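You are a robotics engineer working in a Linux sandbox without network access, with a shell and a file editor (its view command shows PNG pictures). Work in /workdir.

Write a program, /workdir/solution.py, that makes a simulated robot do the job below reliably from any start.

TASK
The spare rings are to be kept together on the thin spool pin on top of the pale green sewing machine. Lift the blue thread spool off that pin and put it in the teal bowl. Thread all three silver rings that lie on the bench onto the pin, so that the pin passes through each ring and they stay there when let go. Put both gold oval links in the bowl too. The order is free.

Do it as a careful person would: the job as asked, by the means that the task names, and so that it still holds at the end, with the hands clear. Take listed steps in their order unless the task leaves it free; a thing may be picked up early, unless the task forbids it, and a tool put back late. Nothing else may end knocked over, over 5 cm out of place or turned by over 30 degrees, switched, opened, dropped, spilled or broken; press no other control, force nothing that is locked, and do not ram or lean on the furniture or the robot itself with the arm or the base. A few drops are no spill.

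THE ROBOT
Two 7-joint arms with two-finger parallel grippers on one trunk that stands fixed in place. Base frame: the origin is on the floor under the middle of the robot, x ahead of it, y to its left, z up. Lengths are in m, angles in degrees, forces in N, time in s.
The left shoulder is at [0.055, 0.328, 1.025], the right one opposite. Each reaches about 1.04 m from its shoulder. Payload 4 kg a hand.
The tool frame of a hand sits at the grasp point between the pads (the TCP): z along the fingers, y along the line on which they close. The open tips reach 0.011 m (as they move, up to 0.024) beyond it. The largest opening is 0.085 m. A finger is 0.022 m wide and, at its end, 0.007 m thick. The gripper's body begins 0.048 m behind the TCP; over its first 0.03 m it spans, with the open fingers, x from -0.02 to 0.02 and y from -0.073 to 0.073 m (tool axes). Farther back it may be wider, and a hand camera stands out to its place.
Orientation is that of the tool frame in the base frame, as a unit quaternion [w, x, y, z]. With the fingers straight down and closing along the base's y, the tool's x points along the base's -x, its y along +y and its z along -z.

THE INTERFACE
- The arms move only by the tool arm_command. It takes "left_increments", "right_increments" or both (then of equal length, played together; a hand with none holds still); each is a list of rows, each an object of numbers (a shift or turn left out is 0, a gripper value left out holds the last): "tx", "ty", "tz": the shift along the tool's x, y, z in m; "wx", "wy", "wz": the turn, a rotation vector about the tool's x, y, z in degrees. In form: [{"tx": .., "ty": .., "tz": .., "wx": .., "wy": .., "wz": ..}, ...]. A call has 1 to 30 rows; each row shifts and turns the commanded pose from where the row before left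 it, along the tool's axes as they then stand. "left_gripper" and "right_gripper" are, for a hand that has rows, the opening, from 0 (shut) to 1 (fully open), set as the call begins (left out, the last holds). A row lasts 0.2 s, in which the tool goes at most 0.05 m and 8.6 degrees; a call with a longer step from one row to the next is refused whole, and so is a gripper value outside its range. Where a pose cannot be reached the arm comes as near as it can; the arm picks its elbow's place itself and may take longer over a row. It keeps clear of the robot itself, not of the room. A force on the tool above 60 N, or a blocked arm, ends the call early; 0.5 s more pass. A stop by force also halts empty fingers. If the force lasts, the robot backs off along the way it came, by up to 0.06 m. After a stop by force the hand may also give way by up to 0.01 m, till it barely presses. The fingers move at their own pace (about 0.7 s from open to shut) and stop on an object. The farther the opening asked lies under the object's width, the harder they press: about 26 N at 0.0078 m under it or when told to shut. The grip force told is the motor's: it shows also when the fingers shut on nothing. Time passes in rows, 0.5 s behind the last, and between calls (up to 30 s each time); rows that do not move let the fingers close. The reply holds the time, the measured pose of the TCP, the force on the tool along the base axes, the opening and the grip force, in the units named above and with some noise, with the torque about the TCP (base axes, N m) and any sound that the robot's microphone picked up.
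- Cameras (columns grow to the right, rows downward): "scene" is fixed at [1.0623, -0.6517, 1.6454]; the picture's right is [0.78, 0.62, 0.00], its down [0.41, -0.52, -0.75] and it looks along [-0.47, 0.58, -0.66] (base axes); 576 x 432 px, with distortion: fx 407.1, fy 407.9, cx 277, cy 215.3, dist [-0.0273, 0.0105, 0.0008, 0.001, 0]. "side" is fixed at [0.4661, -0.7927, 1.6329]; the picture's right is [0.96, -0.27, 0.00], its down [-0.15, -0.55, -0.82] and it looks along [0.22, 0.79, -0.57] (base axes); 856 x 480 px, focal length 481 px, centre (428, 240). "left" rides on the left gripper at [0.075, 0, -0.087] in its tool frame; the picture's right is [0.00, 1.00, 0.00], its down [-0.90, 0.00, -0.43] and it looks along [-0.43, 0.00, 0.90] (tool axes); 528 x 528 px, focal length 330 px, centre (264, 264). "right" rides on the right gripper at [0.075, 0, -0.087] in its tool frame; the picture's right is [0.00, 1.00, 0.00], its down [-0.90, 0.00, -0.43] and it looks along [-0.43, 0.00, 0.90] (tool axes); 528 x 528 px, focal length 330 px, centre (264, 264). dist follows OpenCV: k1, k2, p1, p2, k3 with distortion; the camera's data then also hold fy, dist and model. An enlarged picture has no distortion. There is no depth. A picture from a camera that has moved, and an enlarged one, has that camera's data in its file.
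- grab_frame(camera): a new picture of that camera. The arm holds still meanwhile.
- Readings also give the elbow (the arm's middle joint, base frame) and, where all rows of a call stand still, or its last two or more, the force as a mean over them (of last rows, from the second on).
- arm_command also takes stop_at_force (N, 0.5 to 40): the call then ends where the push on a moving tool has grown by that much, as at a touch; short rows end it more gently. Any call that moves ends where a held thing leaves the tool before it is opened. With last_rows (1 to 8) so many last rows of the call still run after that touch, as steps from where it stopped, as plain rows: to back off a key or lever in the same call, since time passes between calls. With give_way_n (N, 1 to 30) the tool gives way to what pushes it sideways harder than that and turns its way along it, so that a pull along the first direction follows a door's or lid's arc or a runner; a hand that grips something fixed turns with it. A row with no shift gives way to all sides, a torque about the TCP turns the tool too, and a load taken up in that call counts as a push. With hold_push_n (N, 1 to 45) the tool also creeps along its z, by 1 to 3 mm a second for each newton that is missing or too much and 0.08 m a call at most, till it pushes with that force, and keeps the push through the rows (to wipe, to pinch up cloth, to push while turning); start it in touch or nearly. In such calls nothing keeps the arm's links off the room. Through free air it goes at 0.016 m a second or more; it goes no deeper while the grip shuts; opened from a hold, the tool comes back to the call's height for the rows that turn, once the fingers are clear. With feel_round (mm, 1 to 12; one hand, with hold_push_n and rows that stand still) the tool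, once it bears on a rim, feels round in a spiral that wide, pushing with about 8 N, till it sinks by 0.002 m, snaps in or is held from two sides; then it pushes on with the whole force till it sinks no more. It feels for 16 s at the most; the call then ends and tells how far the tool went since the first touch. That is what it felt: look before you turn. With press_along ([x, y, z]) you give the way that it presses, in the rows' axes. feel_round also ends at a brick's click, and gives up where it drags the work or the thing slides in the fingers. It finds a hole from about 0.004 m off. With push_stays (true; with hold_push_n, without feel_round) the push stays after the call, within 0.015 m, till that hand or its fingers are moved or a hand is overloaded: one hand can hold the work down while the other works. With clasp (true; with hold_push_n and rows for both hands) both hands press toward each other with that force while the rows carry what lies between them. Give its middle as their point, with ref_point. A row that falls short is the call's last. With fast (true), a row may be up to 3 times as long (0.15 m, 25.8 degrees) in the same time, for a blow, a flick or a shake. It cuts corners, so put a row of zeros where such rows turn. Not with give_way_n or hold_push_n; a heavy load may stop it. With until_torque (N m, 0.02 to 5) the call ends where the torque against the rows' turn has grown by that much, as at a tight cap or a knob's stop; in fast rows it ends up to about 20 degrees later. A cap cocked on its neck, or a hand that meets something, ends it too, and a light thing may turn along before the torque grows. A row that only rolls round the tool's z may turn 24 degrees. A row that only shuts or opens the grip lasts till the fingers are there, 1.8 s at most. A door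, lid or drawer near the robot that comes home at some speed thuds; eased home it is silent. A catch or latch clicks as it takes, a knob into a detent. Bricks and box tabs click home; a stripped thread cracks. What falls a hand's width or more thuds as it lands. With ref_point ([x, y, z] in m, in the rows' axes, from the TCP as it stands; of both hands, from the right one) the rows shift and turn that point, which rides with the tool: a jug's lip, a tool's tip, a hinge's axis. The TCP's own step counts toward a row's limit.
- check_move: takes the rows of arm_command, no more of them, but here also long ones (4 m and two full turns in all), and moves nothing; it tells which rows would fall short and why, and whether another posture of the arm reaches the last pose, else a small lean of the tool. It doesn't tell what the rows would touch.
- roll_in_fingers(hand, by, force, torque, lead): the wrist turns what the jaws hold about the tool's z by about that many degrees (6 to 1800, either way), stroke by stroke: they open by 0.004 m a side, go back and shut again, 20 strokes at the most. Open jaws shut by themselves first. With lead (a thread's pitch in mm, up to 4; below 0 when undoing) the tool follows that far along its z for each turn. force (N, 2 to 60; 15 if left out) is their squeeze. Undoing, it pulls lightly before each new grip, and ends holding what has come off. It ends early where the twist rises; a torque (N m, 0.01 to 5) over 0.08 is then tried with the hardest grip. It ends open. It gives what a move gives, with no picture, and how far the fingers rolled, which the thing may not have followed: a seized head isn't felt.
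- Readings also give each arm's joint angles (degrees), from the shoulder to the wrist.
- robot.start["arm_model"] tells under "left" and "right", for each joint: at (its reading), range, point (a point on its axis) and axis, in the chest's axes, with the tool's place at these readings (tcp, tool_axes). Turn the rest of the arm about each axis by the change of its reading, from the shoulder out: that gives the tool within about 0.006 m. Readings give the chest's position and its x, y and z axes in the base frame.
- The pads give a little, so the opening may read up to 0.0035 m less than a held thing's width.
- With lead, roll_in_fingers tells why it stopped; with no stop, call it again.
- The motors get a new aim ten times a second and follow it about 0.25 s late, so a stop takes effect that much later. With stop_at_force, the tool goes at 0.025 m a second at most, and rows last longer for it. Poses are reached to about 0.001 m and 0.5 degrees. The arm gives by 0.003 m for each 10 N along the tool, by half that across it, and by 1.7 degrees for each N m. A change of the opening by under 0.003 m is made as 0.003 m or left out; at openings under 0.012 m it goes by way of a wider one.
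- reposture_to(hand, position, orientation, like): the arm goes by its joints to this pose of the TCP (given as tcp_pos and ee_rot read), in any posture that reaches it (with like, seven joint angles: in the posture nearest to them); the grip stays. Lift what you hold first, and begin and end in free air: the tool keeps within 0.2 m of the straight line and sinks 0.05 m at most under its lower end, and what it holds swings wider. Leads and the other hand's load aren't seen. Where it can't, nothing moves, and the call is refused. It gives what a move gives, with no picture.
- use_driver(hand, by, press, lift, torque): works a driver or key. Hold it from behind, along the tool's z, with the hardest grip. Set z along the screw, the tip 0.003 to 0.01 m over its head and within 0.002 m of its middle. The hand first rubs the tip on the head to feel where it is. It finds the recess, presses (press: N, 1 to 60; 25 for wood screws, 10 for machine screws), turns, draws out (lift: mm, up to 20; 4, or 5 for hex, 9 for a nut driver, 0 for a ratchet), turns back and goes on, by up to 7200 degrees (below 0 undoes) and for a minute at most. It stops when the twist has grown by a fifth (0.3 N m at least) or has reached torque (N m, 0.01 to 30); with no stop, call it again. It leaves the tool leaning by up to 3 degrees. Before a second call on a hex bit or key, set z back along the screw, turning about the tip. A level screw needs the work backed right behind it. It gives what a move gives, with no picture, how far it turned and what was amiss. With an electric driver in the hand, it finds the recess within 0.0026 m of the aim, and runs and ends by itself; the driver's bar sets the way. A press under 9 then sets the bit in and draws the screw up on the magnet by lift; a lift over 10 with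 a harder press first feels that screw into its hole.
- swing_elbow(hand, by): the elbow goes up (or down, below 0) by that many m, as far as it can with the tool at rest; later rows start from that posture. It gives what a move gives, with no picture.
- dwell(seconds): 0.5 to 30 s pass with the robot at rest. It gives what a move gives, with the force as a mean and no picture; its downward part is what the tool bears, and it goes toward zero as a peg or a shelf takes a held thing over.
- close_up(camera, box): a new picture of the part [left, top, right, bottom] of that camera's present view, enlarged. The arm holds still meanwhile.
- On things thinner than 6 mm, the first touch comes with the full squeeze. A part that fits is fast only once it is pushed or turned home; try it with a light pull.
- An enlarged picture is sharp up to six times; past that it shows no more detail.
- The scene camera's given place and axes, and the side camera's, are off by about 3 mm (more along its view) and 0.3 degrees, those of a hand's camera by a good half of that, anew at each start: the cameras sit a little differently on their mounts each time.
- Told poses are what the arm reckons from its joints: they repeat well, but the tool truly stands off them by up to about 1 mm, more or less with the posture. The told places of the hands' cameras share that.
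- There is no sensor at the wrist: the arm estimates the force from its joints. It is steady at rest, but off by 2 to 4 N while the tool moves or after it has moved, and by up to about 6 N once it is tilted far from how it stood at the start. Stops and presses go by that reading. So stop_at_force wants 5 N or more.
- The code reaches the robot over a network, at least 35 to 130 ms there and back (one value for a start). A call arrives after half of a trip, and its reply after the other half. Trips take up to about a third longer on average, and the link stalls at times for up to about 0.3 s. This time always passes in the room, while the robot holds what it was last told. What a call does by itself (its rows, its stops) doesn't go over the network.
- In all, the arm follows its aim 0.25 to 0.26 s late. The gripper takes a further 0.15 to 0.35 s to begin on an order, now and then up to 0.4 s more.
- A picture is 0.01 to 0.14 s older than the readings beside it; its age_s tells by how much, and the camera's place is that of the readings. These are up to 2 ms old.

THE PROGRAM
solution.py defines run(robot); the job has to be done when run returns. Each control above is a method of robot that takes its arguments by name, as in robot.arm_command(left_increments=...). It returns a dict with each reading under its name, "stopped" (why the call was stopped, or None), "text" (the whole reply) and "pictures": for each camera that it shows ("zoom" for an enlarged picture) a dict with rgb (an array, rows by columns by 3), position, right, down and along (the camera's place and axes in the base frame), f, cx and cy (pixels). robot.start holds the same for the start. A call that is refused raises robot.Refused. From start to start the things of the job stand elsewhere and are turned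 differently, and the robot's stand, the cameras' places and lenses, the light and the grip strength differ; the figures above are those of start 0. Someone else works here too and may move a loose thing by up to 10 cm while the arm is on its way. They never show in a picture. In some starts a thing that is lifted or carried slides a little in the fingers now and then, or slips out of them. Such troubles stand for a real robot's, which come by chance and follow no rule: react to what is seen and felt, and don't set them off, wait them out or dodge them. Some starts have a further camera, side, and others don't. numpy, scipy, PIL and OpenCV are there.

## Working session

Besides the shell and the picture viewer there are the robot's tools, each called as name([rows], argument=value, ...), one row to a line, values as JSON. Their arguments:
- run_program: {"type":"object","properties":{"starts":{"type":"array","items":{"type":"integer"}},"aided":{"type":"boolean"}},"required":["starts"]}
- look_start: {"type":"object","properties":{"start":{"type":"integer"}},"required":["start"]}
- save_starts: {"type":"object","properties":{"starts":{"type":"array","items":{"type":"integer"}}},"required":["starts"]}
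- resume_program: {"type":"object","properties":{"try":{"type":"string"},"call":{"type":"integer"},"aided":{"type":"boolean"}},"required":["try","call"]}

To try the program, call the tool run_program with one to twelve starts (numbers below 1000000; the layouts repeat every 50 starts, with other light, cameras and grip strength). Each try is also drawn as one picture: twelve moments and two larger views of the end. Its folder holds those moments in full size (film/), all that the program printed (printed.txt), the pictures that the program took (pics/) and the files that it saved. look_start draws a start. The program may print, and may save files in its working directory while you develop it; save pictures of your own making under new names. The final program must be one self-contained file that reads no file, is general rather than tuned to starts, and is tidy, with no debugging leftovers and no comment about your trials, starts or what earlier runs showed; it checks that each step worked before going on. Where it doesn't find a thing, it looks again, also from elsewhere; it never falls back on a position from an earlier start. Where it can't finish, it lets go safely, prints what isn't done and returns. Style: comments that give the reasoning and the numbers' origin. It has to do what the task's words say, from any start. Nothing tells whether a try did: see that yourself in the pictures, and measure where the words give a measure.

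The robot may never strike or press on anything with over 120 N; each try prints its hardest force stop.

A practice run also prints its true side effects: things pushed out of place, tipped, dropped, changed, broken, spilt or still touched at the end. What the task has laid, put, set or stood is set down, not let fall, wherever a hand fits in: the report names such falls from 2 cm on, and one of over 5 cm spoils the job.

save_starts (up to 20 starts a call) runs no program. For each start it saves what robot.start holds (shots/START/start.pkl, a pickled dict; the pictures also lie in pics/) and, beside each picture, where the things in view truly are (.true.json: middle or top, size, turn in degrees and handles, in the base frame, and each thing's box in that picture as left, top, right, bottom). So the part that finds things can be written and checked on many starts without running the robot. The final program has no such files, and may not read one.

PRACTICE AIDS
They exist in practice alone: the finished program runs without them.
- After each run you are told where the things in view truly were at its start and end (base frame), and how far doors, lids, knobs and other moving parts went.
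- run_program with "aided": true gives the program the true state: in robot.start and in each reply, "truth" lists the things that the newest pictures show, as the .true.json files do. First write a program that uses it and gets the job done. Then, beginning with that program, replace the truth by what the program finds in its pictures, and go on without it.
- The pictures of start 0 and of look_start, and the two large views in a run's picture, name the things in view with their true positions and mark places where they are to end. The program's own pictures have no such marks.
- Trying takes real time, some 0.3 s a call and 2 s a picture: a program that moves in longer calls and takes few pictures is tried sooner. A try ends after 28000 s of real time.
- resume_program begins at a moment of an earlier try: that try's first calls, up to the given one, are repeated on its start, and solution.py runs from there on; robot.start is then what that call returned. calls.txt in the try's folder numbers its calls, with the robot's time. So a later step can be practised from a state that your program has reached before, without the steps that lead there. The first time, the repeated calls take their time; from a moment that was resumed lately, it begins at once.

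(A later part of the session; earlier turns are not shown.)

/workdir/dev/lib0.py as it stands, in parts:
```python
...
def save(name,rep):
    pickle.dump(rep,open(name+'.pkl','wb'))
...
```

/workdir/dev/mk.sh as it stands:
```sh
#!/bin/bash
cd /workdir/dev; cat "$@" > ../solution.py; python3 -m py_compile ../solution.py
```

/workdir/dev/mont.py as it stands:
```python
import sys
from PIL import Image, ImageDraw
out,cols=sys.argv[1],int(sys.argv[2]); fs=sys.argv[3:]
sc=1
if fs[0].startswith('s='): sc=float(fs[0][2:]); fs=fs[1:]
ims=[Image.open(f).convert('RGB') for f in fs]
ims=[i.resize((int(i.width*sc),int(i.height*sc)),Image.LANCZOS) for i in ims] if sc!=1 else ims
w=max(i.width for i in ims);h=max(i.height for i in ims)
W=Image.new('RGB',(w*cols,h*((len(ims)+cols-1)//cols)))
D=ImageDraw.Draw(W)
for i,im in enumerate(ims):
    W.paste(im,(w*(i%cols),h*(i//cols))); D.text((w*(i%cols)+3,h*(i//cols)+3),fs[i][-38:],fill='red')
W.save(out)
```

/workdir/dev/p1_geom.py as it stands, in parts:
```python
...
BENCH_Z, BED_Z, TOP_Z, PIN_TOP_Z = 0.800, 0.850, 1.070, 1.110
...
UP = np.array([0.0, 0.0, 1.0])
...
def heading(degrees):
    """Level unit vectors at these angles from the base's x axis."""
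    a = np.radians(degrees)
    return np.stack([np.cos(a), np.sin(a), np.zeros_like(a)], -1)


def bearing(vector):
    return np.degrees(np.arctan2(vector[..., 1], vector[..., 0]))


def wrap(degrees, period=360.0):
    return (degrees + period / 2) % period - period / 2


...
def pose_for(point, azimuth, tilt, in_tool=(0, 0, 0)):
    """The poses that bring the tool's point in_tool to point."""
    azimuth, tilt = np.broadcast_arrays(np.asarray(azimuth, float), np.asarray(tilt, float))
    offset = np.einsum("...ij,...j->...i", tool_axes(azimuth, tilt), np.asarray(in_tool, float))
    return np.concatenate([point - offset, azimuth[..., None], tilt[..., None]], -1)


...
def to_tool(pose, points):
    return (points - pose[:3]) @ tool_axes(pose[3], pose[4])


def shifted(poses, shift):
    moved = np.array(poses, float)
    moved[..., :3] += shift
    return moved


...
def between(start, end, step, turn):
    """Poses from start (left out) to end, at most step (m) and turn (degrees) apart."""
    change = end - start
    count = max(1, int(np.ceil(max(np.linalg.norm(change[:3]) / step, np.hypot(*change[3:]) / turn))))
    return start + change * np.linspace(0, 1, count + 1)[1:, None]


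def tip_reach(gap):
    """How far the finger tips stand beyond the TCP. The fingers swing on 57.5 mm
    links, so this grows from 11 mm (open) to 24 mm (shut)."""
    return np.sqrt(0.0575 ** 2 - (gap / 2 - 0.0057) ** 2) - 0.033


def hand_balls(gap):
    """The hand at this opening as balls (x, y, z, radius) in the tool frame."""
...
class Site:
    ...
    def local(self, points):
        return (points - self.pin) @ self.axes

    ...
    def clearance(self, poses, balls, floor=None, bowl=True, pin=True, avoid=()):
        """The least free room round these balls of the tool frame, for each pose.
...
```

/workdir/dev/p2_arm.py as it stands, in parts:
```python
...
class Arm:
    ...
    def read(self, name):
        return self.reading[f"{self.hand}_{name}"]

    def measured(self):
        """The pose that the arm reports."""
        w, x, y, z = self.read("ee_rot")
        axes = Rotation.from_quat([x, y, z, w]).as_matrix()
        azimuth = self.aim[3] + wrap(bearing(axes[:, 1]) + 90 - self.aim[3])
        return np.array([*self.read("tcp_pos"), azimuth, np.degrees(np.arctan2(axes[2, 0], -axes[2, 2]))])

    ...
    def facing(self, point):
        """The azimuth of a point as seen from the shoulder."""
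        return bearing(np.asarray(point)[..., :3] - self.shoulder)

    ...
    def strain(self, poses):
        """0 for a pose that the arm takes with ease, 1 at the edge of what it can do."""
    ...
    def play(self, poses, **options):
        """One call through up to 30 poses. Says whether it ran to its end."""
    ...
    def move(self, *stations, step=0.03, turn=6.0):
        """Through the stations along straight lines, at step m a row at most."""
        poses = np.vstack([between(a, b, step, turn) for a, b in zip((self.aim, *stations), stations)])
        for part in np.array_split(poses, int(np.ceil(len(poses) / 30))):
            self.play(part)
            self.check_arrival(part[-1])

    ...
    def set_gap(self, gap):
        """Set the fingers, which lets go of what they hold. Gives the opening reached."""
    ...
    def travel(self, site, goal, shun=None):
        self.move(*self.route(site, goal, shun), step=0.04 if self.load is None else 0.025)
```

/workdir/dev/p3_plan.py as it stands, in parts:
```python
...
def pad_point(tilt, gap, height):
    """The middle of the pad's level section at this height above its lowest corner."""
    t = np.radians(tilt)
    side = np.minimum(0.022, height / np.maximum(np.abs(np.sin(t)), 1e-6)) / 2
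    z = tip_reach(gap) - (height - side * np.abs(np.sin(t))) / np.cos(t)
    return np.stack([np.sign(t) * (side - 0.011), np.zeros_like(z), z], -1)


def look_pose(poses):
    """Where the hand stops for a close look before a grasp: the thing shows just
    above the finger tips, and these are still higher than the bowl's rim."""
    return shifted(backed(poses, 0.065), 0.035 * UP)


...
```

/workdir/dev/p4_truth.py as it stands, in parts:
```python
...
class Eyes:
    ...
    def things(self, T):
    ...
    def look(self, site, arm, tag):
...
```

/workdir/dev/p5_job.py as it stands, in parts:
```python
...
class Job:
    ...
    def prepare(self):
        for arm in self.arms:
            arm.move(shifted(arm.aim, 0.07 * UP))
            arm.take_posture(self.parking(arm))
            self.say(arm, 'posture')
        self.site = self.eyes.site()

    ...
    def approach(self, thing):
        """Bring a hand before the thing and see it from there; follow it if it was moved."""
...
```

```bash
cd /workdir; cut -c1-220 runs/01[01]_*/printed.txt | grep -v posture
```

```text
GRASP link [0.557 0.056 0.802] left [  0.5577   0.0557   0.8253 -21.      -5.    ] 0.025 0.041 cost 0.2 1.4s
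  look: t 26.4 left [  0.5631   0.0546   0.9256 -20.7539  -5.0121] gap 0.0408 F [0.7, -0.7, -0.6] q [16.8, 47.8, -26.1, 60.4, 18.0, 80.4, -19.0] 
link tilt 0 dz -1.0 under 2.0 HELD | z at -1.0 shut 0.1 Fz 0.1 0.8 gap 0.0248 0.0248 grip 17.2 34.4 True (array([-0.    ,  0.001 , -0.0002]), 0, [0.819, 0.823])
link tilt 0 dz -1.0 under 3.0 HELD | z at -0.9 shut 0.0 Fz 1.8 1.3 gap 0.0248 0.0248 grip 17.1 17.0 True (array([ 0.0013,  0.0012, -0.0001]), 0, [0.819, 0.823])
link tilt 0 dz -1.0 under 4.0 HELD | z at -0.5 shut -0.2 Fz 1.4 1.0 gap 0.0248 0.0248 grip 17.9 17.2 True (array([-0.0006,  0.001 , -0.0007]), 0, [0.818, 0.823])
link tilt 0 dz -1.0 under 5.0 HELD | z at -0.9 shut 0.0 Fz 1.1 0.7 gap 0.0248 0.0248 grip 16.6 16.8 True (array([ 0.0006,  0.0012, -0.0001]), 0, [0.819, 0.823])
link tilt 0 dz -1.0 under 6.0 HELD | z at -0.5 shut -0.2 Fz 1.2 -0.2 gap 0.0248 0.0248 grip 17.7 17.5 True (array([0.0006, 0.0011, 0.    ]), 0, [0.819, 0.823])
link tilt 15 dz -1.0 under 2.0 LOST | z at 0.2 shut 0.5 Fz 0.3 0.7 gap 0.0236 0.0236 grip 0.1 0.1 True (array([-0.0044,  0.0007,  0.0188]), 0, [0.8, 0.804])
link tilt 15 dz -1.0 under 3.0 LOST | z at 0.2 shut 3.8 Fz 1.3 5.7 gap 0.0189 0.0177 grip 2.7 0.0 False (array([-0.0019,  0.0018,  0.0149]), 0, [0.8, 0.804])
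link tilt 15 dz -1.0 under 4.0 LOST | z at -0.8 shut 4.1 Fz 0.1 5.1 gap 0.018 0.0204 grip 2.9 0.2 False (array([-0.0023,  0.0017,  0.0137]), 0, [0.8, 0.804])
link tilt 30 dz -1.0 under 2.0 LOST | z at -0.7 shut -0.3 Fz 1.7 2.9 gap 0.0245 0.0328 grip 34.7 0.4 False (array([-0.0061,  0.0011,  0.0105]), 0, [0.8, 0.804])
link tilt 30 dz -1.0 under 3.0 HELD | z at -1.5 shut -0.1 Fz 2.2 2.5 gap 0.0245 0.0245 grip 17.0 17.0 True (array([0.0004, 0.001 , 0.0001]), 1, [0.818, 0.823])
link tilt 30 dz -1.0 under 4.0 HELD | z at -0.8 shut -0.4 Fz 1.4 2.6 gap 0.0245 0.0245 grip 17.7 17.6 True (array([0.0006, 0.0011, 0.0001]), 0, [0.818, 0.823])
GRASP ring [ 0.687 -0.066  0.803] right [ 0.6825 -0.0679  0.825  22.8492 35.    ] 0.041999999999999996 0.057999999999999996 cost 1.5 1.9s
  look: t 116.1 right [ 0.6481 -0.0806  0.9154 22.728  34.9793] gap 0.0585 F [-1.1, -0.4, 2.0] q [8.8, 34.8, -21.0, 98.6, 42.4, 17.1, -37.5] 
ring tilt 35 dz -1.0 under 2.0 HELD | z at 1.3 shut 1.3 Fz 3.1 2.8 gap 0.0408 0.0408 grip 0.5 1.4 True (array([-0.0005, -0.0005,  0.0009]), 0, [0.819, 0.825])
ring tilt 35 dz -1.0 under 3.0 HELD | z at 1.5 shut 1.4 Fz 1.9 2.2 gap 0.0408 0.0408 grip 32.5 34.2 True (array([-0.0014, -0.0001,  0.0004]), 0, [0.819, 0.825])
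ring tilt 35 dz -1.0 under 4.0 HELD | z at 0.6 shut 0.9 Fz 2.8 2.9 gap 0.0408 0.0408 grip 17.1 17.4 True (array([-0.0012, -0.    ,  0.0002]), 0, [0.819, 0.825])
ring tilt 35 dz -1.0 under 6.0 HELD | z at 0.6 shut 0.7 Fz 2.5 2.6 gap 0.0408 0.0408 grip 20.7 20.6 True (array([0.    , 0.0001, 0.0006]), 0, [0.819, 0.825])
ring tilt 45 dz -1.0 under 3.0 LOST | z at 1.2 shut 1.1 Fz 0.4 0.3 gap 0.044 0.0388 grip 1.8 0.0 False (array([0.0019, 0.0063, 0.0267]), 0, [0.8, 0.806])
ring tilt 20 dz -1.0 under 3.0 LOST | z at -1.8 shut 1.1 Fz 0.7 2.7 gap 0.0405 0.0388 grip 34.6 1.1 False (array([-0.002 , -0.0086,  0.0112]), 0, [0.8, 0.806])
ring tilt 20 dz -1.0 under 6.0 HELD | z at -0.8 shut -0.1 Fz 0.7 2.9 gap 0.0405 0.0405 grip 17.0 17.0 True (array([0.0006, 0.0001, 0.0002]), 0, [0.818, 0.824])
ring tilt 20 dz -1.0 under 42.0 HELD | z at -0.5 shut 0.1 Fz 0.5 3.7 gap 0.0405 0.0405 grip 35.5 36.1 True (array([-0.0003, -0.    ,  0.0001]), 0, [0.819, 0.825])
ring tilt 35 dz -1.0 under 42.0 HELD | z at -0.3 shut -0.1 Fz 0.8 0.9 gap 0.0405 0.0405 grip 35.5 35.8 True (array([0.0009, 0.0002, 0.0014]), 0, [0.818, 0.824])
GRASP link [0.558 0.021 0.802] left [  0.559    0.0193   0.8259 -59.      10.    ] 0.025 0.041 cost 0.2 1.5s
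  look: t 26.6 left [  0.5533   0.029    0.925  -59.0483   9.7621] gap 0.0412 F [0.6, -1.1, 0.1] q [13.2, 39.2, -27.6, 78.6, 15.4, 57.2, 17.7] 
link tilt 0 dz -1.0 under 2.0 HELD | z at -1.3 shut -0.5 Fz 1.1 2.6 gap 0.0248 0.0248 grip 2.1 1.8 True (array([ 0.0001, -0.0002, -0.0002]), 0, [0.818, 0.823])
link tilt 0 dz -1.0 under 3.0 HELD | z at -1.2 shut -0.4 Fz -1.1 0.5 gap 0.0248 0.0248 grip 3.7 3.7 True (array([-0.0006,  0.0003, -0.001 ]), 0, [0.818, 0.823])
link tilt 0 dz -1.0 under 4.0 LOST | z at -1.1 shut -0.2 Fz -0.6 1.5 gap 0.0248 0.0212 grip 6.0 0.0 False (array([-0.0006, -0.0003,  0.0137]), 0, [0.8, 0.804])
link tilt 0 dz -1.0 under 5.0 LOST | z at -0.7 shut -0.3 Fz -1.0 1.5 gap 0.0248 0.0193 grip 20.4 0.1 False (array([ 0.0003, -0.0005,  0.0093]), 0, [0.8, 0.804])
link tilt 0 dz -1.0 under 6.0 LOST | z at -1.6 shut -0.2 Fz -1.1 1.8 gap 0.0248 0.0137 grip 19.7 0.1 False (array([-0.0011, -0.0006,  0.008 ]), 0, [0.8, 0.804])
link tilt 15 dz -1.0 under 2.0 LOST | z at -1.2 shut -0.5 Fz -0.2 2.4 gap 0.0245 0.0229 grip 2.3 0.0 True (array([-0.0053,  0.0004,  0.0175]), 0, [0.8, 0.804])
link tilt 15 dz -1.0 under 3.0 LOST | z at -1.1 shut 0.7 Fz 0.0 3.4 gap 0.0232 0.022 grip 1.9 0.1 True (array([-0.0046,  0.0008,  0.0177]), 0, [0.8, 0.804])
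link tilt 15 dz -1.0 under 4.0 LOST | z at -1.0 shut 1.3 Fz -1.2 2.2 gap 0.022 0.0209 grip 1.4 0.0 True (array([-0.0038,  0.0007,  0.0181]), 0, [0.8, 0.804])
link tilt 30 dz -1.0 under 2.0 HELD | z at -0.8 shut -0.4 Fz -0.1 0.1 gap 0.0245 0.0245 grip 2.3 2.6 True (array([ 0.0004, -0.0003, -0.0004]), 0, [0.819, 0.823])
link tilt 30 dz -1.0 under 3.0 HELD | z at -0.9 shut -0.8 Fz 0.0 0.3 gap 0.0245 0.0245 grip 4.0 3.7 True (array([ 0.0003, -0.0002, -0.0004]), 0, [0.819, 0.824])
link tilt 30 dz -1.0 under 4.0 HELD | z at -0.5 shut -0.3 Fz -0.8 -0.6 gap 0.0239 0.0239 grip 5.4 5.5 True (array([0.001 , 0.0002, 0.0005]), 0, [0.819, 0.824])
GRASP ring [ 0.545 -0.133  0.803] right [ 0.542  -0.1342  0.8252 22.0961 30.    ] 0.041999999999999996 0.057999999999999996 cost 1.5 2.3s
  look: t 141.8 right [ 0.5151 -0.1476  0.9177 21.9831 30.1216] gap 0.0583 F [-0.2, 0.2, -0.5] q [6.8, 19.5, -18.5, 120.8, 31.9, 12.2, -30.4] 
ring tilt 35 dz -1.0 under 2.0 HELD | z at 0.7 shut 0.8 Fz -0.8 -0.7 gap 0.0409 0.0409 grip 1.2 1.0 True (array([-0.0021,  0.    , -0.0008]), 0, [0.819, 0.825])
ring tilt 35 dz -1.0 under 3.0 HELD | z at 0.4 shut 0.4 Fz 0.8 0.9 gap 0.0409 0.0409 grip 3.9 3.2 True (array([-0.0028, -0.    , -0.0015]), 0, [0.819, 0.825])
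ring tilt 35 dz -1.0 under 4.0 HELD | z at 0.7 shut 0.6 Fz -1.9 -1.8 gap 0.0409 0.0409 grip 4.0 3.5 True (array([-0.0019, -0.0001, -0.0007]), 0, [0.819, 0.825])
ring tilt 35 dz -1.0 under 6.0 HELD | z at 0.6 shut 0.6 Fz 0.6 0.8 gap 0.0409 0.0409 grip 19.9 19.3 True (array([-0.0025, -0.    , -0.001 ]), 0, [0.819, 0.825])
ring tilt 45 dz -1.0 under 3.0 HELD | z at 1.0 shut 1.1 Fz -0.8 -0.7 gap 0.0403 0.0403 grip 2.3 1.4 True (array([-0.0031,  0.0004, -0.0011]), 0, [0.819, 0.825])
ring tilt 20 dz -1.0 under 3.0 HELD | z at 1.1 shut 1.4 Fz -0.4 -0.1 gap 0.0403 0.0403 grip 1.8 1.2 True (array([-0.0027, -0.0001,  0.0001]), 0, [0.819, 0.825])
ring tilt 20 dz -1.0 under 6.0 HELD | z at 1.2 shut 1.2 Fz 0.5 0.4 gap 0.0403 0.0403 grip 20.2 20.7 True (array([-0.0015, -0.0004,  0.0009]), 0, [0.819, 0.825])
ring tilt 20 dz -1.0 under 42.0 LOST | z at 1.7 shut 2.8 Fz 0.9 3.1 gap 0.04 0.0248 grip 21.3 1.7 False (array([-0.0057, -0.0058,  0.0124]), 0, [0.8, 0.806])
ring tilt 35 dz -1.0 under 42.0 HELD | z at -0.9 shut 0.1 Fz -0.1 0.3 gap 0.0403 0.0403 grip 20.7 20.4 True (array([ 0.    , -0.0003,  0.0008]), 0, [0.818, 0.824])
```

```bash
cd /workdir; cat > dev/x_grasp.py <<'E'

def zoomshot(job, arm, tag):
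    r = job.robot.close_up(camera=arm.hand, box=[194, 240, 334, 380])
    from PIL import Image
    Image.fromarray(r['pictures']['zoom']['rgb']).save(f'z_{job.n:02d}_{tag}.png')


def trial(job, arm, thing, tilt, dz, under, mode):
    site = job.site; job.n += 1
    thing.centre[2] = BENCH_Z + thing.half_height
    width = 0.0248 if thing.kind == 'link' else 0.0405
    az = arm.aim[3] + (wrap(bearing(thing.axis) - arm.aim[3], 180) if thing.kind == 'link' else 0)
    point = pad_point(np.array(float(tilt)), width, thing.half_height); opening = width + 0.016
    if mode == 'wall':
        w = 0.004 if thing.kind == 'link' else 0.006
        point = pad_point(np.array(float(tilt)), w, thing.half_height); point[1] = (width - w) / 2
        width = w; opening = 0.014 if thing.kind == 'link' else 0.02
    pose = pose_for(thing.centre, az, float(tilt), point)
    G = arm.hand + '_gripper'
    arm.play([shifted(pose, 0.02 * UP)] if False else between(arm.aim, shifted(pose, 0.02 * UP), .015, 6), **{G: opening / .085})
    arm.move(shifted(pose, 0.008 * UP), step=0.015)
    arm.aim = arm.measured()
    arm.move(shifted(pose, dz * UP), step=0.004)
    a = arm.measured(); f0 = arm.read('ft_force')
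    arm.play([arm.aim], **{G: max(0, width - under) / .085})
    arm.play([arm.aim])
    b = arm.measured(); f1 = arm.read('ft_force'); g1 = arm.read('finger_gap'); gf = arm.read('grip_force')
    zoomshot(job, arm, 'a')
    up = shifted(pose, 0.018 * UP); t0 = arm.reading['time']
    ok = arm.play(list(between(arm.aim, up, 0.006, 5)))
    if ok:
        zoomshot(job, arm, 'b')
        ok = arm.play([shifted(up, [0.02, 0, 0]), shifted(up, [-0.02, 0, 0]), up] * 10)
    g2 = arm.read('finger_gap')
    if ok: zoomshot(job, arm, 'c')
    seen = [t for t in job.eyes.look(site, arm, 'x') if t.kind == thing.kind]
    t = min(seen, key=lambda t: np.linalg.norm(t.centre - thing.centre)) if seen else None
    held = t is not None and t.centre[2] > 0.81
    print(job.n, thing.kind, mode, 'tilt', tilt, 'under %.1f' % (under * 1e3), 'HELD' if held else 'LOST', '%.1fs' % (arm.reading['time'] - t0), '| z at %.1f shut %.1f' % ((a[2] - pose[2]) * 1e3, (b[2] - pose[2]) * 1e3), 'Fz', f0[2], f1[2], 'gap', g1, g2, 'grip', gf, arm.read('grip_force'), None if t is None else (to_tool(arm.measured(), t.centre) - to_tool(pose, thing.centre), t.raw['tilt']))
    if held:
        arm.move(shifted(pose, 0.002 * UP), step=0.01)
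    arm.play([arm.aim], **{G: opening / .085})
    arm.move(shifted(arm.aim, 0.02 * UP))
    seen = [t for t in job.eyes.look(site, arm, 'x') if t.kind == thing.kind]
    t = min(seen, key=lambda t: np.linalg.norm(t.centre - thing.centre)) if seen else None
    if t is not None: thing.centre, thing.axis = t.centre.copy(), t.axis


def run(robot):
    job = Job(robot); job.prepare(); job.n = 0
    job.site.things = job.eyes.things(robot.start['truth'])
    job.site.bowl = [np.array([*x['centre'][:2], .8]) for x in robot.start['truth'] if x['name'] == 'bowl'][0]
    for kind, rows in (('link', [(0, 2, 'out'), (0, 5, 'out'), (0, 42, 'wall'), (0, 2, 'wall'), (30, 5, 'out'), (30, 42, 'wall')]),
                       ('ring', [(35, 2, 'out'), (35, 42, 'out'), (0, 42, 'out'), (35, 42, 'wall'), (0, 42, 'wall')])):
        thing = min([t for t in job.site.things if t.kind == kind], key=lambda t: abs(job.site.local(t.centre)[0] + (.25 if kind == 'link' else .15)))
        g = job.approach(thing)
        for tilt, under, mode in rows:
            try:
                trial(job, g.arm, thing, tilt, -0.0015, under / 1e3, mode)
            except Setback as e:
                print('setback', e, g.arm.measured(), g.arm.read('joint angles'))
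        g.arm.move(shifted(g.arm.aim, 0.1 * UP))
E
dev/mk.sh p1_geom.py p2_arm.py p3_plan.py p4_truth.py p5_job.py x_grasp.py
```

```text
(no output)
```

run_program(starts=[3], aided=true)

```text
start 3: the program ran to its end; ended at 215 s after 158 calls; force stops 0; side effects: none; picture: runs/011_start3/film.png
truly, at the start (base frame, m): thread spool middle [0.885, -0.1, 1.092], turned -90.0 degrees; bowl middle [0.577, 0.197, 0.831], turned 44.0 degrees; harness ring middle [0.525, -0.054, 0.803], turned -92.0 degrees; spool pin top [0.885, -0.1, 1.07], turned -90.0 degrees; harness ring middle [0.545, -0.133, 0.803], turned -106.0 degrees; harness ring middle [0.733, -0.281, 0.803], turned -78.0 degrees; hook link middle [0.727, -0.068, 0.802], turned 21.0 degrees; hook link middle [0.558, 0.021, 0.802], turned 121.0 degrees
truly, at the end (base frame, m): thread spool middle [0.885, -0.1, 1.092], turned -90.0 degrees; bowl middle [0.577, 0.197, 0.831], turned 44.0 degrees; harness ring middle [0.525, -0.054, 0.803], turned -92.0 degrees; spool pin top [0.885, -0.1, 1.07], turned -90.0 degrees; harness ring middle [0.545, -0.133, 0.803], turned -106.0 degrees; harness ring middle [0.728, -0.276, 0.803], turned -74.0 degrees; hook link middle [0.727, -0.068, 0.802], turned 21.0 degrees; hook link middle [0.56, 0.022, 0.802], turned 123.0 degrees; sewing machine start button middle [0.822, -0.125, 0.9], slid to -0.0 (shut 0.0, open 0.003); sewing machine hand wheel middle [0.885, -0.209, 1.02], turned to -0.0 degrees (shut 0.0, open 360.0); unsewn rosette middle [0.674, -0.42, 0.805], turned -90.0 degrees; sewing machine middle [0.885, 0.0, 0.955], turned -90.0 degrees; entry card middle [0.925, -0.47, 0.801], turned -90.0 degrees;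 unsewn rosette middle [0.674, -0.55, 0.805], turned -90.0 degrees; entry stamp middle [1.065, -0.3, 0.84], turned -90.0 degrees; sewing machine cord middle [1.083, -0.269, 0.841]
truly, parts that move: sewing machine start button slides from 0 (shut) to 3 (open) mm: -0 at the start, -0 to -0 on the way, -0 at the end; ribbon drawer slides from 0 (shut) to 340 (open) mm: 0 at the start, 0 to 0 on the way, 0 at the end; presser foot lifter slides from 0 (shut) to 30 (open) mm: 0.3 at the start, 0.3 to 0.3 on the way, 0.3 at the end; sewing machine hand wheel turns from 0 (shut) to 360 (open) degrees: -0 at the start, -0 to -0 on the way, -0 at the end
  posture: t 9.8 left [ 0.3718  0.5479  1.19   35.2162 24.8689] gap 0.0851 F [2.4, -2.3, -1.3] q [-35.4, -8.5, -0.1, 93.0, -0.3, 70.7, 0.0] 
  posture: t 19.6 right [  0.3714  -0.5475   1.1899 -35.2581  25.1395] gap 0.0851 F [-0.3, -1.5, 0.5] q [-34.2, -8.8, 0.9, 93.4, 0.1, 70.3, -0.2] 
GRASP link [0.558 0.021 0.802] left [  0.559    0.0193   0.8259 -59.      10.    ] 0.025 0.041 cost 0.2 1.2s
  look: t 26.9 left [  0.5538   0.0295   0.9258 -58.9791  10.0912] gap 0.0412 F [0.6, -1.1, 0.2] q [12.7, 39.2, -27.9, 78.7, 15.1, 57.1, 18.0] 
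1 link out tilt 0 under 2.0 LOST 1.8s | z at -1.7 shut -0.5 Fz -1.7 1.3 gap 0.0248 0.0223 grip 3.4 0.0 (array([ 0.0004, -0.0002,  0.0183]), 0)
2 link out tilt 0 under 5.0 LOST 1.2s | z at -1.9 shut -0.3 Fz -1.0 2.4 gap 0.0248 0.0196 grip 20.0 0.0 (array([-0.001 ,  0.0007,  0.0096]), 0)
3 link wall tilt 0 under 42.0 LOST 1.2s | z at -0.3 shut 0.3 Fz 2.3 4.4 gap 0.0059 0.0 grip 19.6 17.7 (array([ 0.0014, -0.0013,  0.0105]), 0)
4 link wall tilt 0 under 2.0 LOST 1.4s | z at -0.3 shut -0.3 Fz 2.7 2.8 gap 0.0068 0.0036 grip 5.0 0.0 (array([ 0.0009, -0.0009,  0.0122]), 0)
5 link out tilt 30 under 5.0 HELD 8.8s | z at -1.7 shut -0.6 Fz -1.5 2.3 gap 0.0245 0.0245 grip 20.5 20.1 (array([ 0.0001, -0.0004, -0.0004]), 0)
6 link wall tilt 30 under 42.0 HELD 8.6s | z at -0.4 shut -0.5 Fz 2.5 3.3 gap 0.0059 0.0059 grip 19.4 19.4 (array([-0.0003, -0.0011, -0.0014]), 1)
GRASP ring [ 0.733 -0.281  0.803] right [ 0.7282 -0.2814  0.825   4.1558 35.    ] 0.041999999999999996 0.057999999999999996 cost 1.5 1.0s
  look: t 122.7 right [ 0.693  -0.2853  0.9149  3.7679 35.0612] gap 0.0583 F [1.0, -0.9, 0.9] q [-2.9, 33.0, -10.1, 99.8, 24.3, 13.6, -22.2] 
7 ring out tilt 35 under 2.0 HELD 8.8s | z at -1.9 shut -0.1 Fz 0.4 3.0 gap 0.0412 0.0412 grip 5.0 4.5 (array([ 0.0009, -0.0006, -0.0009]), 0)
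8 ring out tilt 35 under 42.0 HELD 8.9s | z at -2.6 shut -0.1 Fz 1.1 1.4 gap 0.0409 0.0409 grip 20.5 21.1 (array([ 0.0001, -0.0006, -0.0008]), 0)
9 ring out tilt 0 under 42.0 HELD 9.8s | z at -2.9 shut -0.2 Fz 2.0 2.8 gap 0.0409 0.0409 grip 20.9 21.3 (array([-0.0013, -0.0002, -0.    ]), 0)
10 ring wall tilt 35 under 42.0 LOST 1.4s | z at -0.3 shut -0.2 Fz 1.7 3.6 gap 0.0065 0.0 grip 20.3 16.7 (array([-0.0058, -0.0003,  0.0138]), 0)
11 ring wall tilt 0 under 42.0 HELD 10.0s | z at -0.0 shut 0.1 Fz 2.4 4.0 gap 0.0115 0.0115 grip 20.9 21.0 (array([-0.0011, -0.0032, -0.0007]), 1)
```

```bash
cd /workdir/runs/011_start3; ls z_*; python3 ../../dev/mont.py /tmp/m.png 4 s=0.75 z_01_a.png z_01_b.png z_02_a.png z_03_a.png z_05_a.png z_05_c.png z_06_a.png z_06_c.png z_08_a.png z_08_c.png z_10_a.png z_11_c.png
```

```text
z_01_a.png
z_02_a.png
z_03_a.png
z_04_a.png
z_05_a.png
z_05_b.png
z_05_c.png
z_06_a.png
z_06_b.png
z_06_c.png
z_07_a.png
z_07_b.png
z_07_c.png
z_08_a.png
z_08_b.png
z_08_c.png
z_09_a.png
z_09_b.png
z_09_c.png
z_10_a.png
z_11_a.png
z_11_b.png
z_11_c.pngTraceback (most recent call last):
  File "/workdir/runs/011_start3/../../dev/mont.py", line 6, in <module>
    ims=[Image.open(f).convert('RGB') for f in fs]
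         ~~~~~~~~~~^^^
    fp = builtins.open(filename, "rb")
FileNotFoundError: [Errno 2] No such file or directory: 'z_01_b.png'
```

View /tmp/m.png

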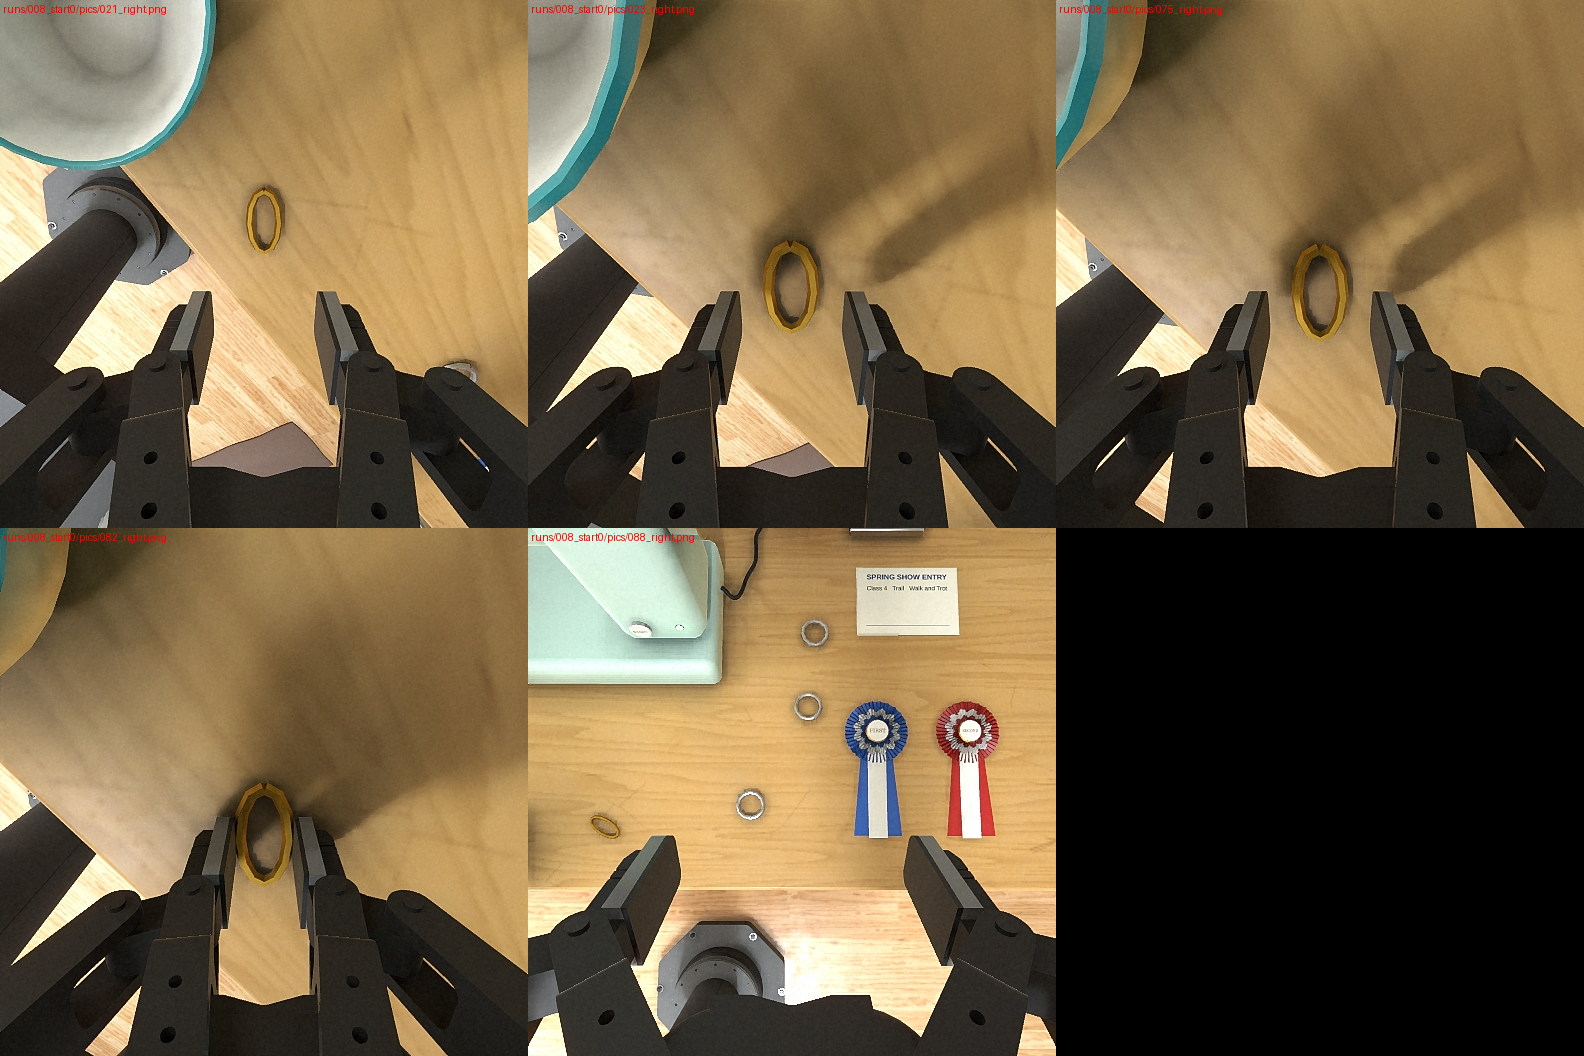

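```bash
cd /workdir/runs/011_start3; python3 ../../dev/mont.py /tmp/m.png 4 s=0.75 z_01_a.png z_02_a.png z_03_a.png z_04_a.png z_05_a.png z_05_c.png z_06_a.png z_06_c.png z_08_a.png z_08_c.png z_10_a.png z_11_c.png
```

```text
(no output)
```

View /tmp/m.png

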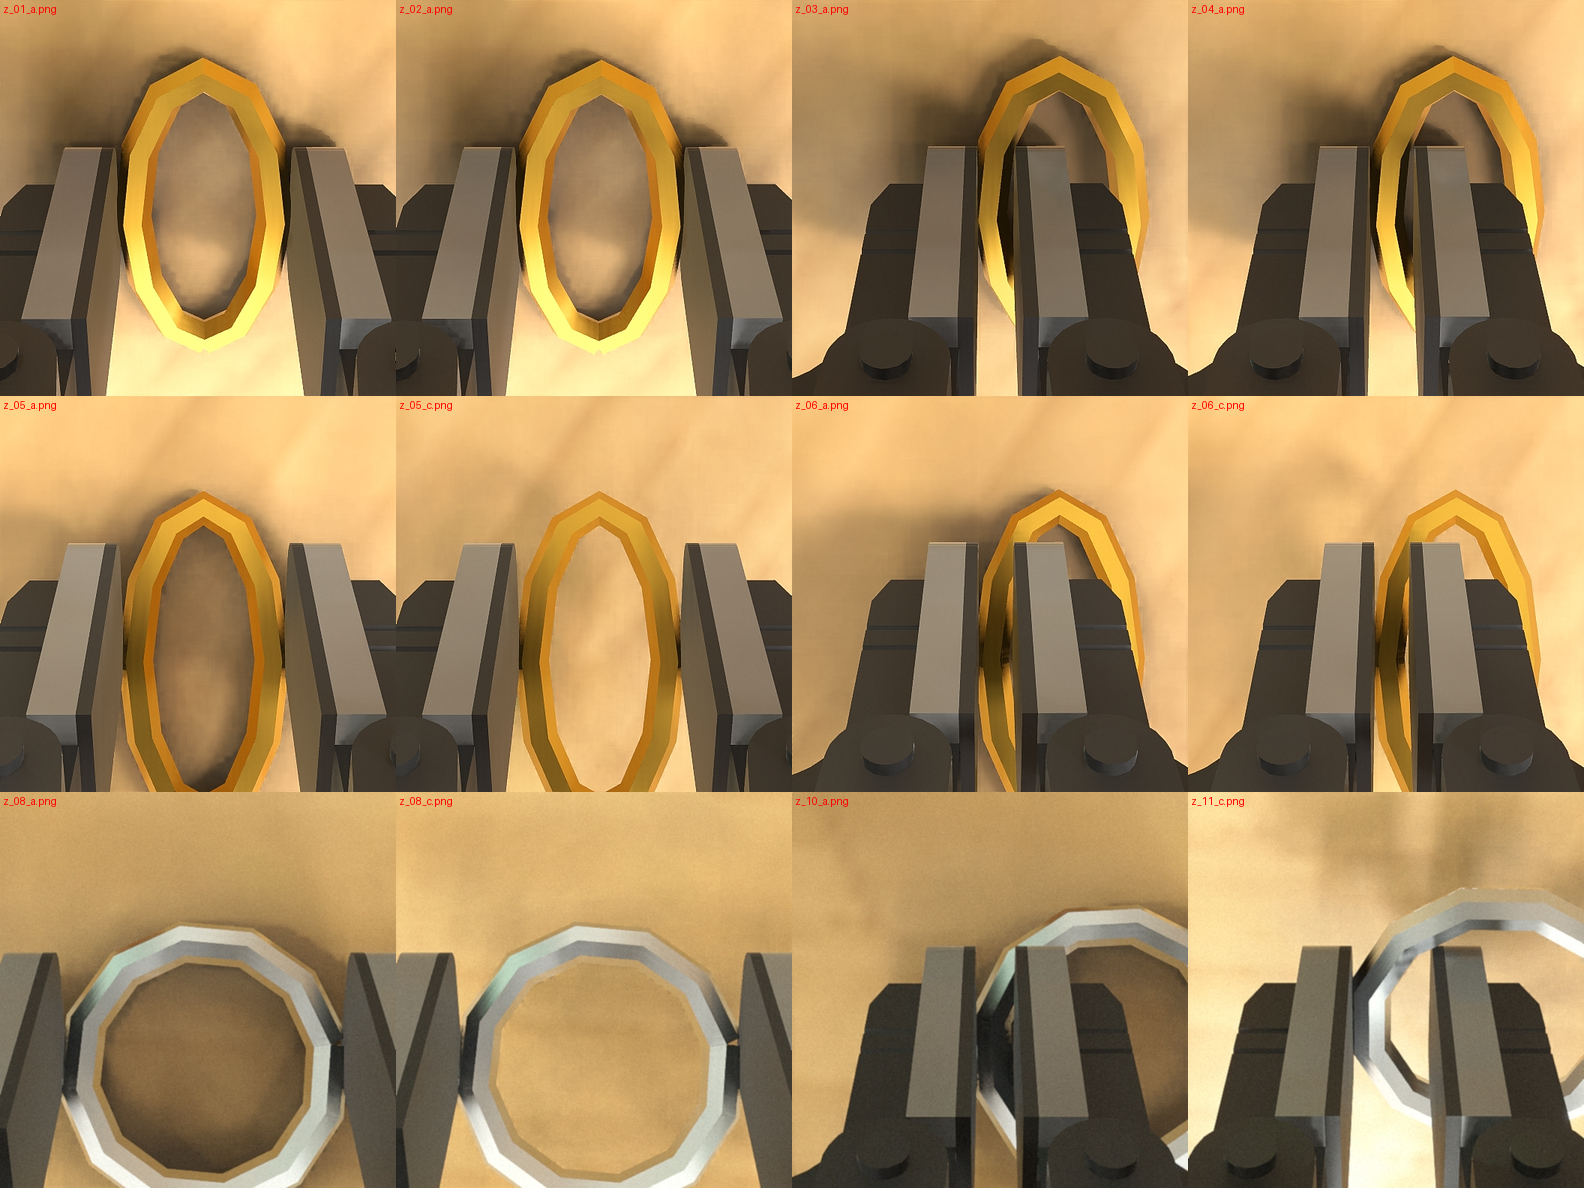

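```bash
cd /workdir; cat > dev/x_grasp.py <<'E'

def trial(job, arm, thing, tilt, dz, under, xoff):
    site = job.site; job.n += 1
    thing.centre[2] = BENCH_Z + thing.half_height
    width = 0.0248 if thing.kind == 'link' else 0.0405
    az = arm.aim[3] + (wrap(bearing(thing.axis) - arm.aim[3], 180) if thing.kind == 'link' else 0)
    opening = width + 0.016
    # the low corner touches the bench xoff ahead of the thing's middle
    pose = pose_for(thing.centre - UP * thing.half_height + xoff * heading(az), az, float(tilt), (-0.011, 0, tip_reach(width)))
    G = arm.hand + '_gripper'
    arm.move(shifted(pose, 0.02 * UP), shifted(pose, 0.008 * UP), step=0.015)
    arm.aim = arm.measured()
    arm.move(shifted(pose, dz * UP), step=0.004)
    arm.play([arm.aim], **{G: max(0, width - under) / .085})
    b = arm.measured(); f1 = arm.read('ft_force'); g1 = arm.read('finger_gap'); gf = arm.read('grip_force')
    up = shifted(pose, 0.018 * UP); t0 = arm.reading['time']
    ok = arm.play(list(between(arm.aim, up, 0.006, 5)) + [shifted(up, [0.02, 0, 0]), shifted(up, [-0.02, 0, 0]), up] * 2)
    g2 = arm.read('finger_gap'); held = ok and abs(g2 - width) < 0.002
    print(job.n, thing.kind, 'tilt', tilt, 'xoff %.0f (%.1f) dz %.1f under %.0f' % (xoff * 1e3, 1e3 * (xoff + (b - pose)[:3] @ heading(az)), dz * 1e3, under * 1e3), 'HELD' if held else 'LOST', '%.1fs' % (arm.reading['time'] - t0), '| z shut %.1f' % ((b[2] - pose[2]) * 1e3), 'Fz', f1[2], 'gap', g1, g2, 'grip', gf, arm.read('grip_force'))
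    if held:
        arm.move(shifted(pose, 0.001 * UP), step=0.01)
    arm.play([arm.aim] * 4 + [shifted(pose, 0.02 * UP)], **{G: opening / .085})
    seen = [t for t in job.eyes.look(site, arm, 'x') if t.kind == thing.kind]
    t = min(seen, key=lambda t: np.linalg.norm(t.centre - thing.centre)) if seen else None
    if t is not None: thing.centre, thing.axis = t.centre.copy(), t.axis


def run(robot):
    job = Job(robot); job.prepare(); job.n = 0
    site = job.site
    site.things = job.eyes.things(robot.start['truth'])
    site.bowl = [np.array([*x['centre'][:2], .8]) for x in robot.start['truth'] if x['name'] == 'bowl'][0]
    best = None
    for t in site.things:
        for arm in job.arms:
            if t.kind != 'link': continue
            az = arm.facing(t.centre) + wrap(bearing(t.axis) - arm.facing(t.centre), 180)
            P = pose_for(t.centre, az + 0 * np.array([30., 54]), np.array([30., 54]), (-0.011, 0, .022))
            c = arm.strain(P).max() + 10 * (site.clearance(P, hand_balls(.04), floor=BENCH_Z).min() < .01) + abs(az - arm.facing(t.centre)) / 200
            if best is None or c < best[0]: best = c, t, arm, P[0]
    c, thing, arm, P = best; print(c, thing, arm.hand, P)
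    arm.set_gap(0.041); arm.travel(site, look_pose(P))
    seen = [t for t in job.eyes.look(site, arm, 'x') if t.kind == thing.kind]
    t = min(seen, key=lambda t: np.linalg.norm(t.centre - thing.centre)); thing.centre, thing.axis = t.centre.copy(), t.axis
    rows = [(tilt, -1.5, 25, x) for tilt in (30, 38, 46, 54) for x in (-3, 0, 3)] + [(46, 0.5, 25, 0), (46, 1.2, 25, 0), (46, -1.5, 25, 6), (46, -1.5, 25, -6), (15, -1.5, 25, 0), (22, -1.5, 25, 0)]
    for tilt, dz, under, x in rows:
        try:
            trial(job, arm, thing, tilt, dz / 1e3, under / 1e3, x / 1e3)
        except Setback as e:
            print('setback', e, arm.measured(), arm.read('joint angles'))
E
dev/mk.sh p1_geom.py p2_arm.py p3_plan.py p4_truth.py p5_job.py x_grasp.py
```

```text
(no output)
```

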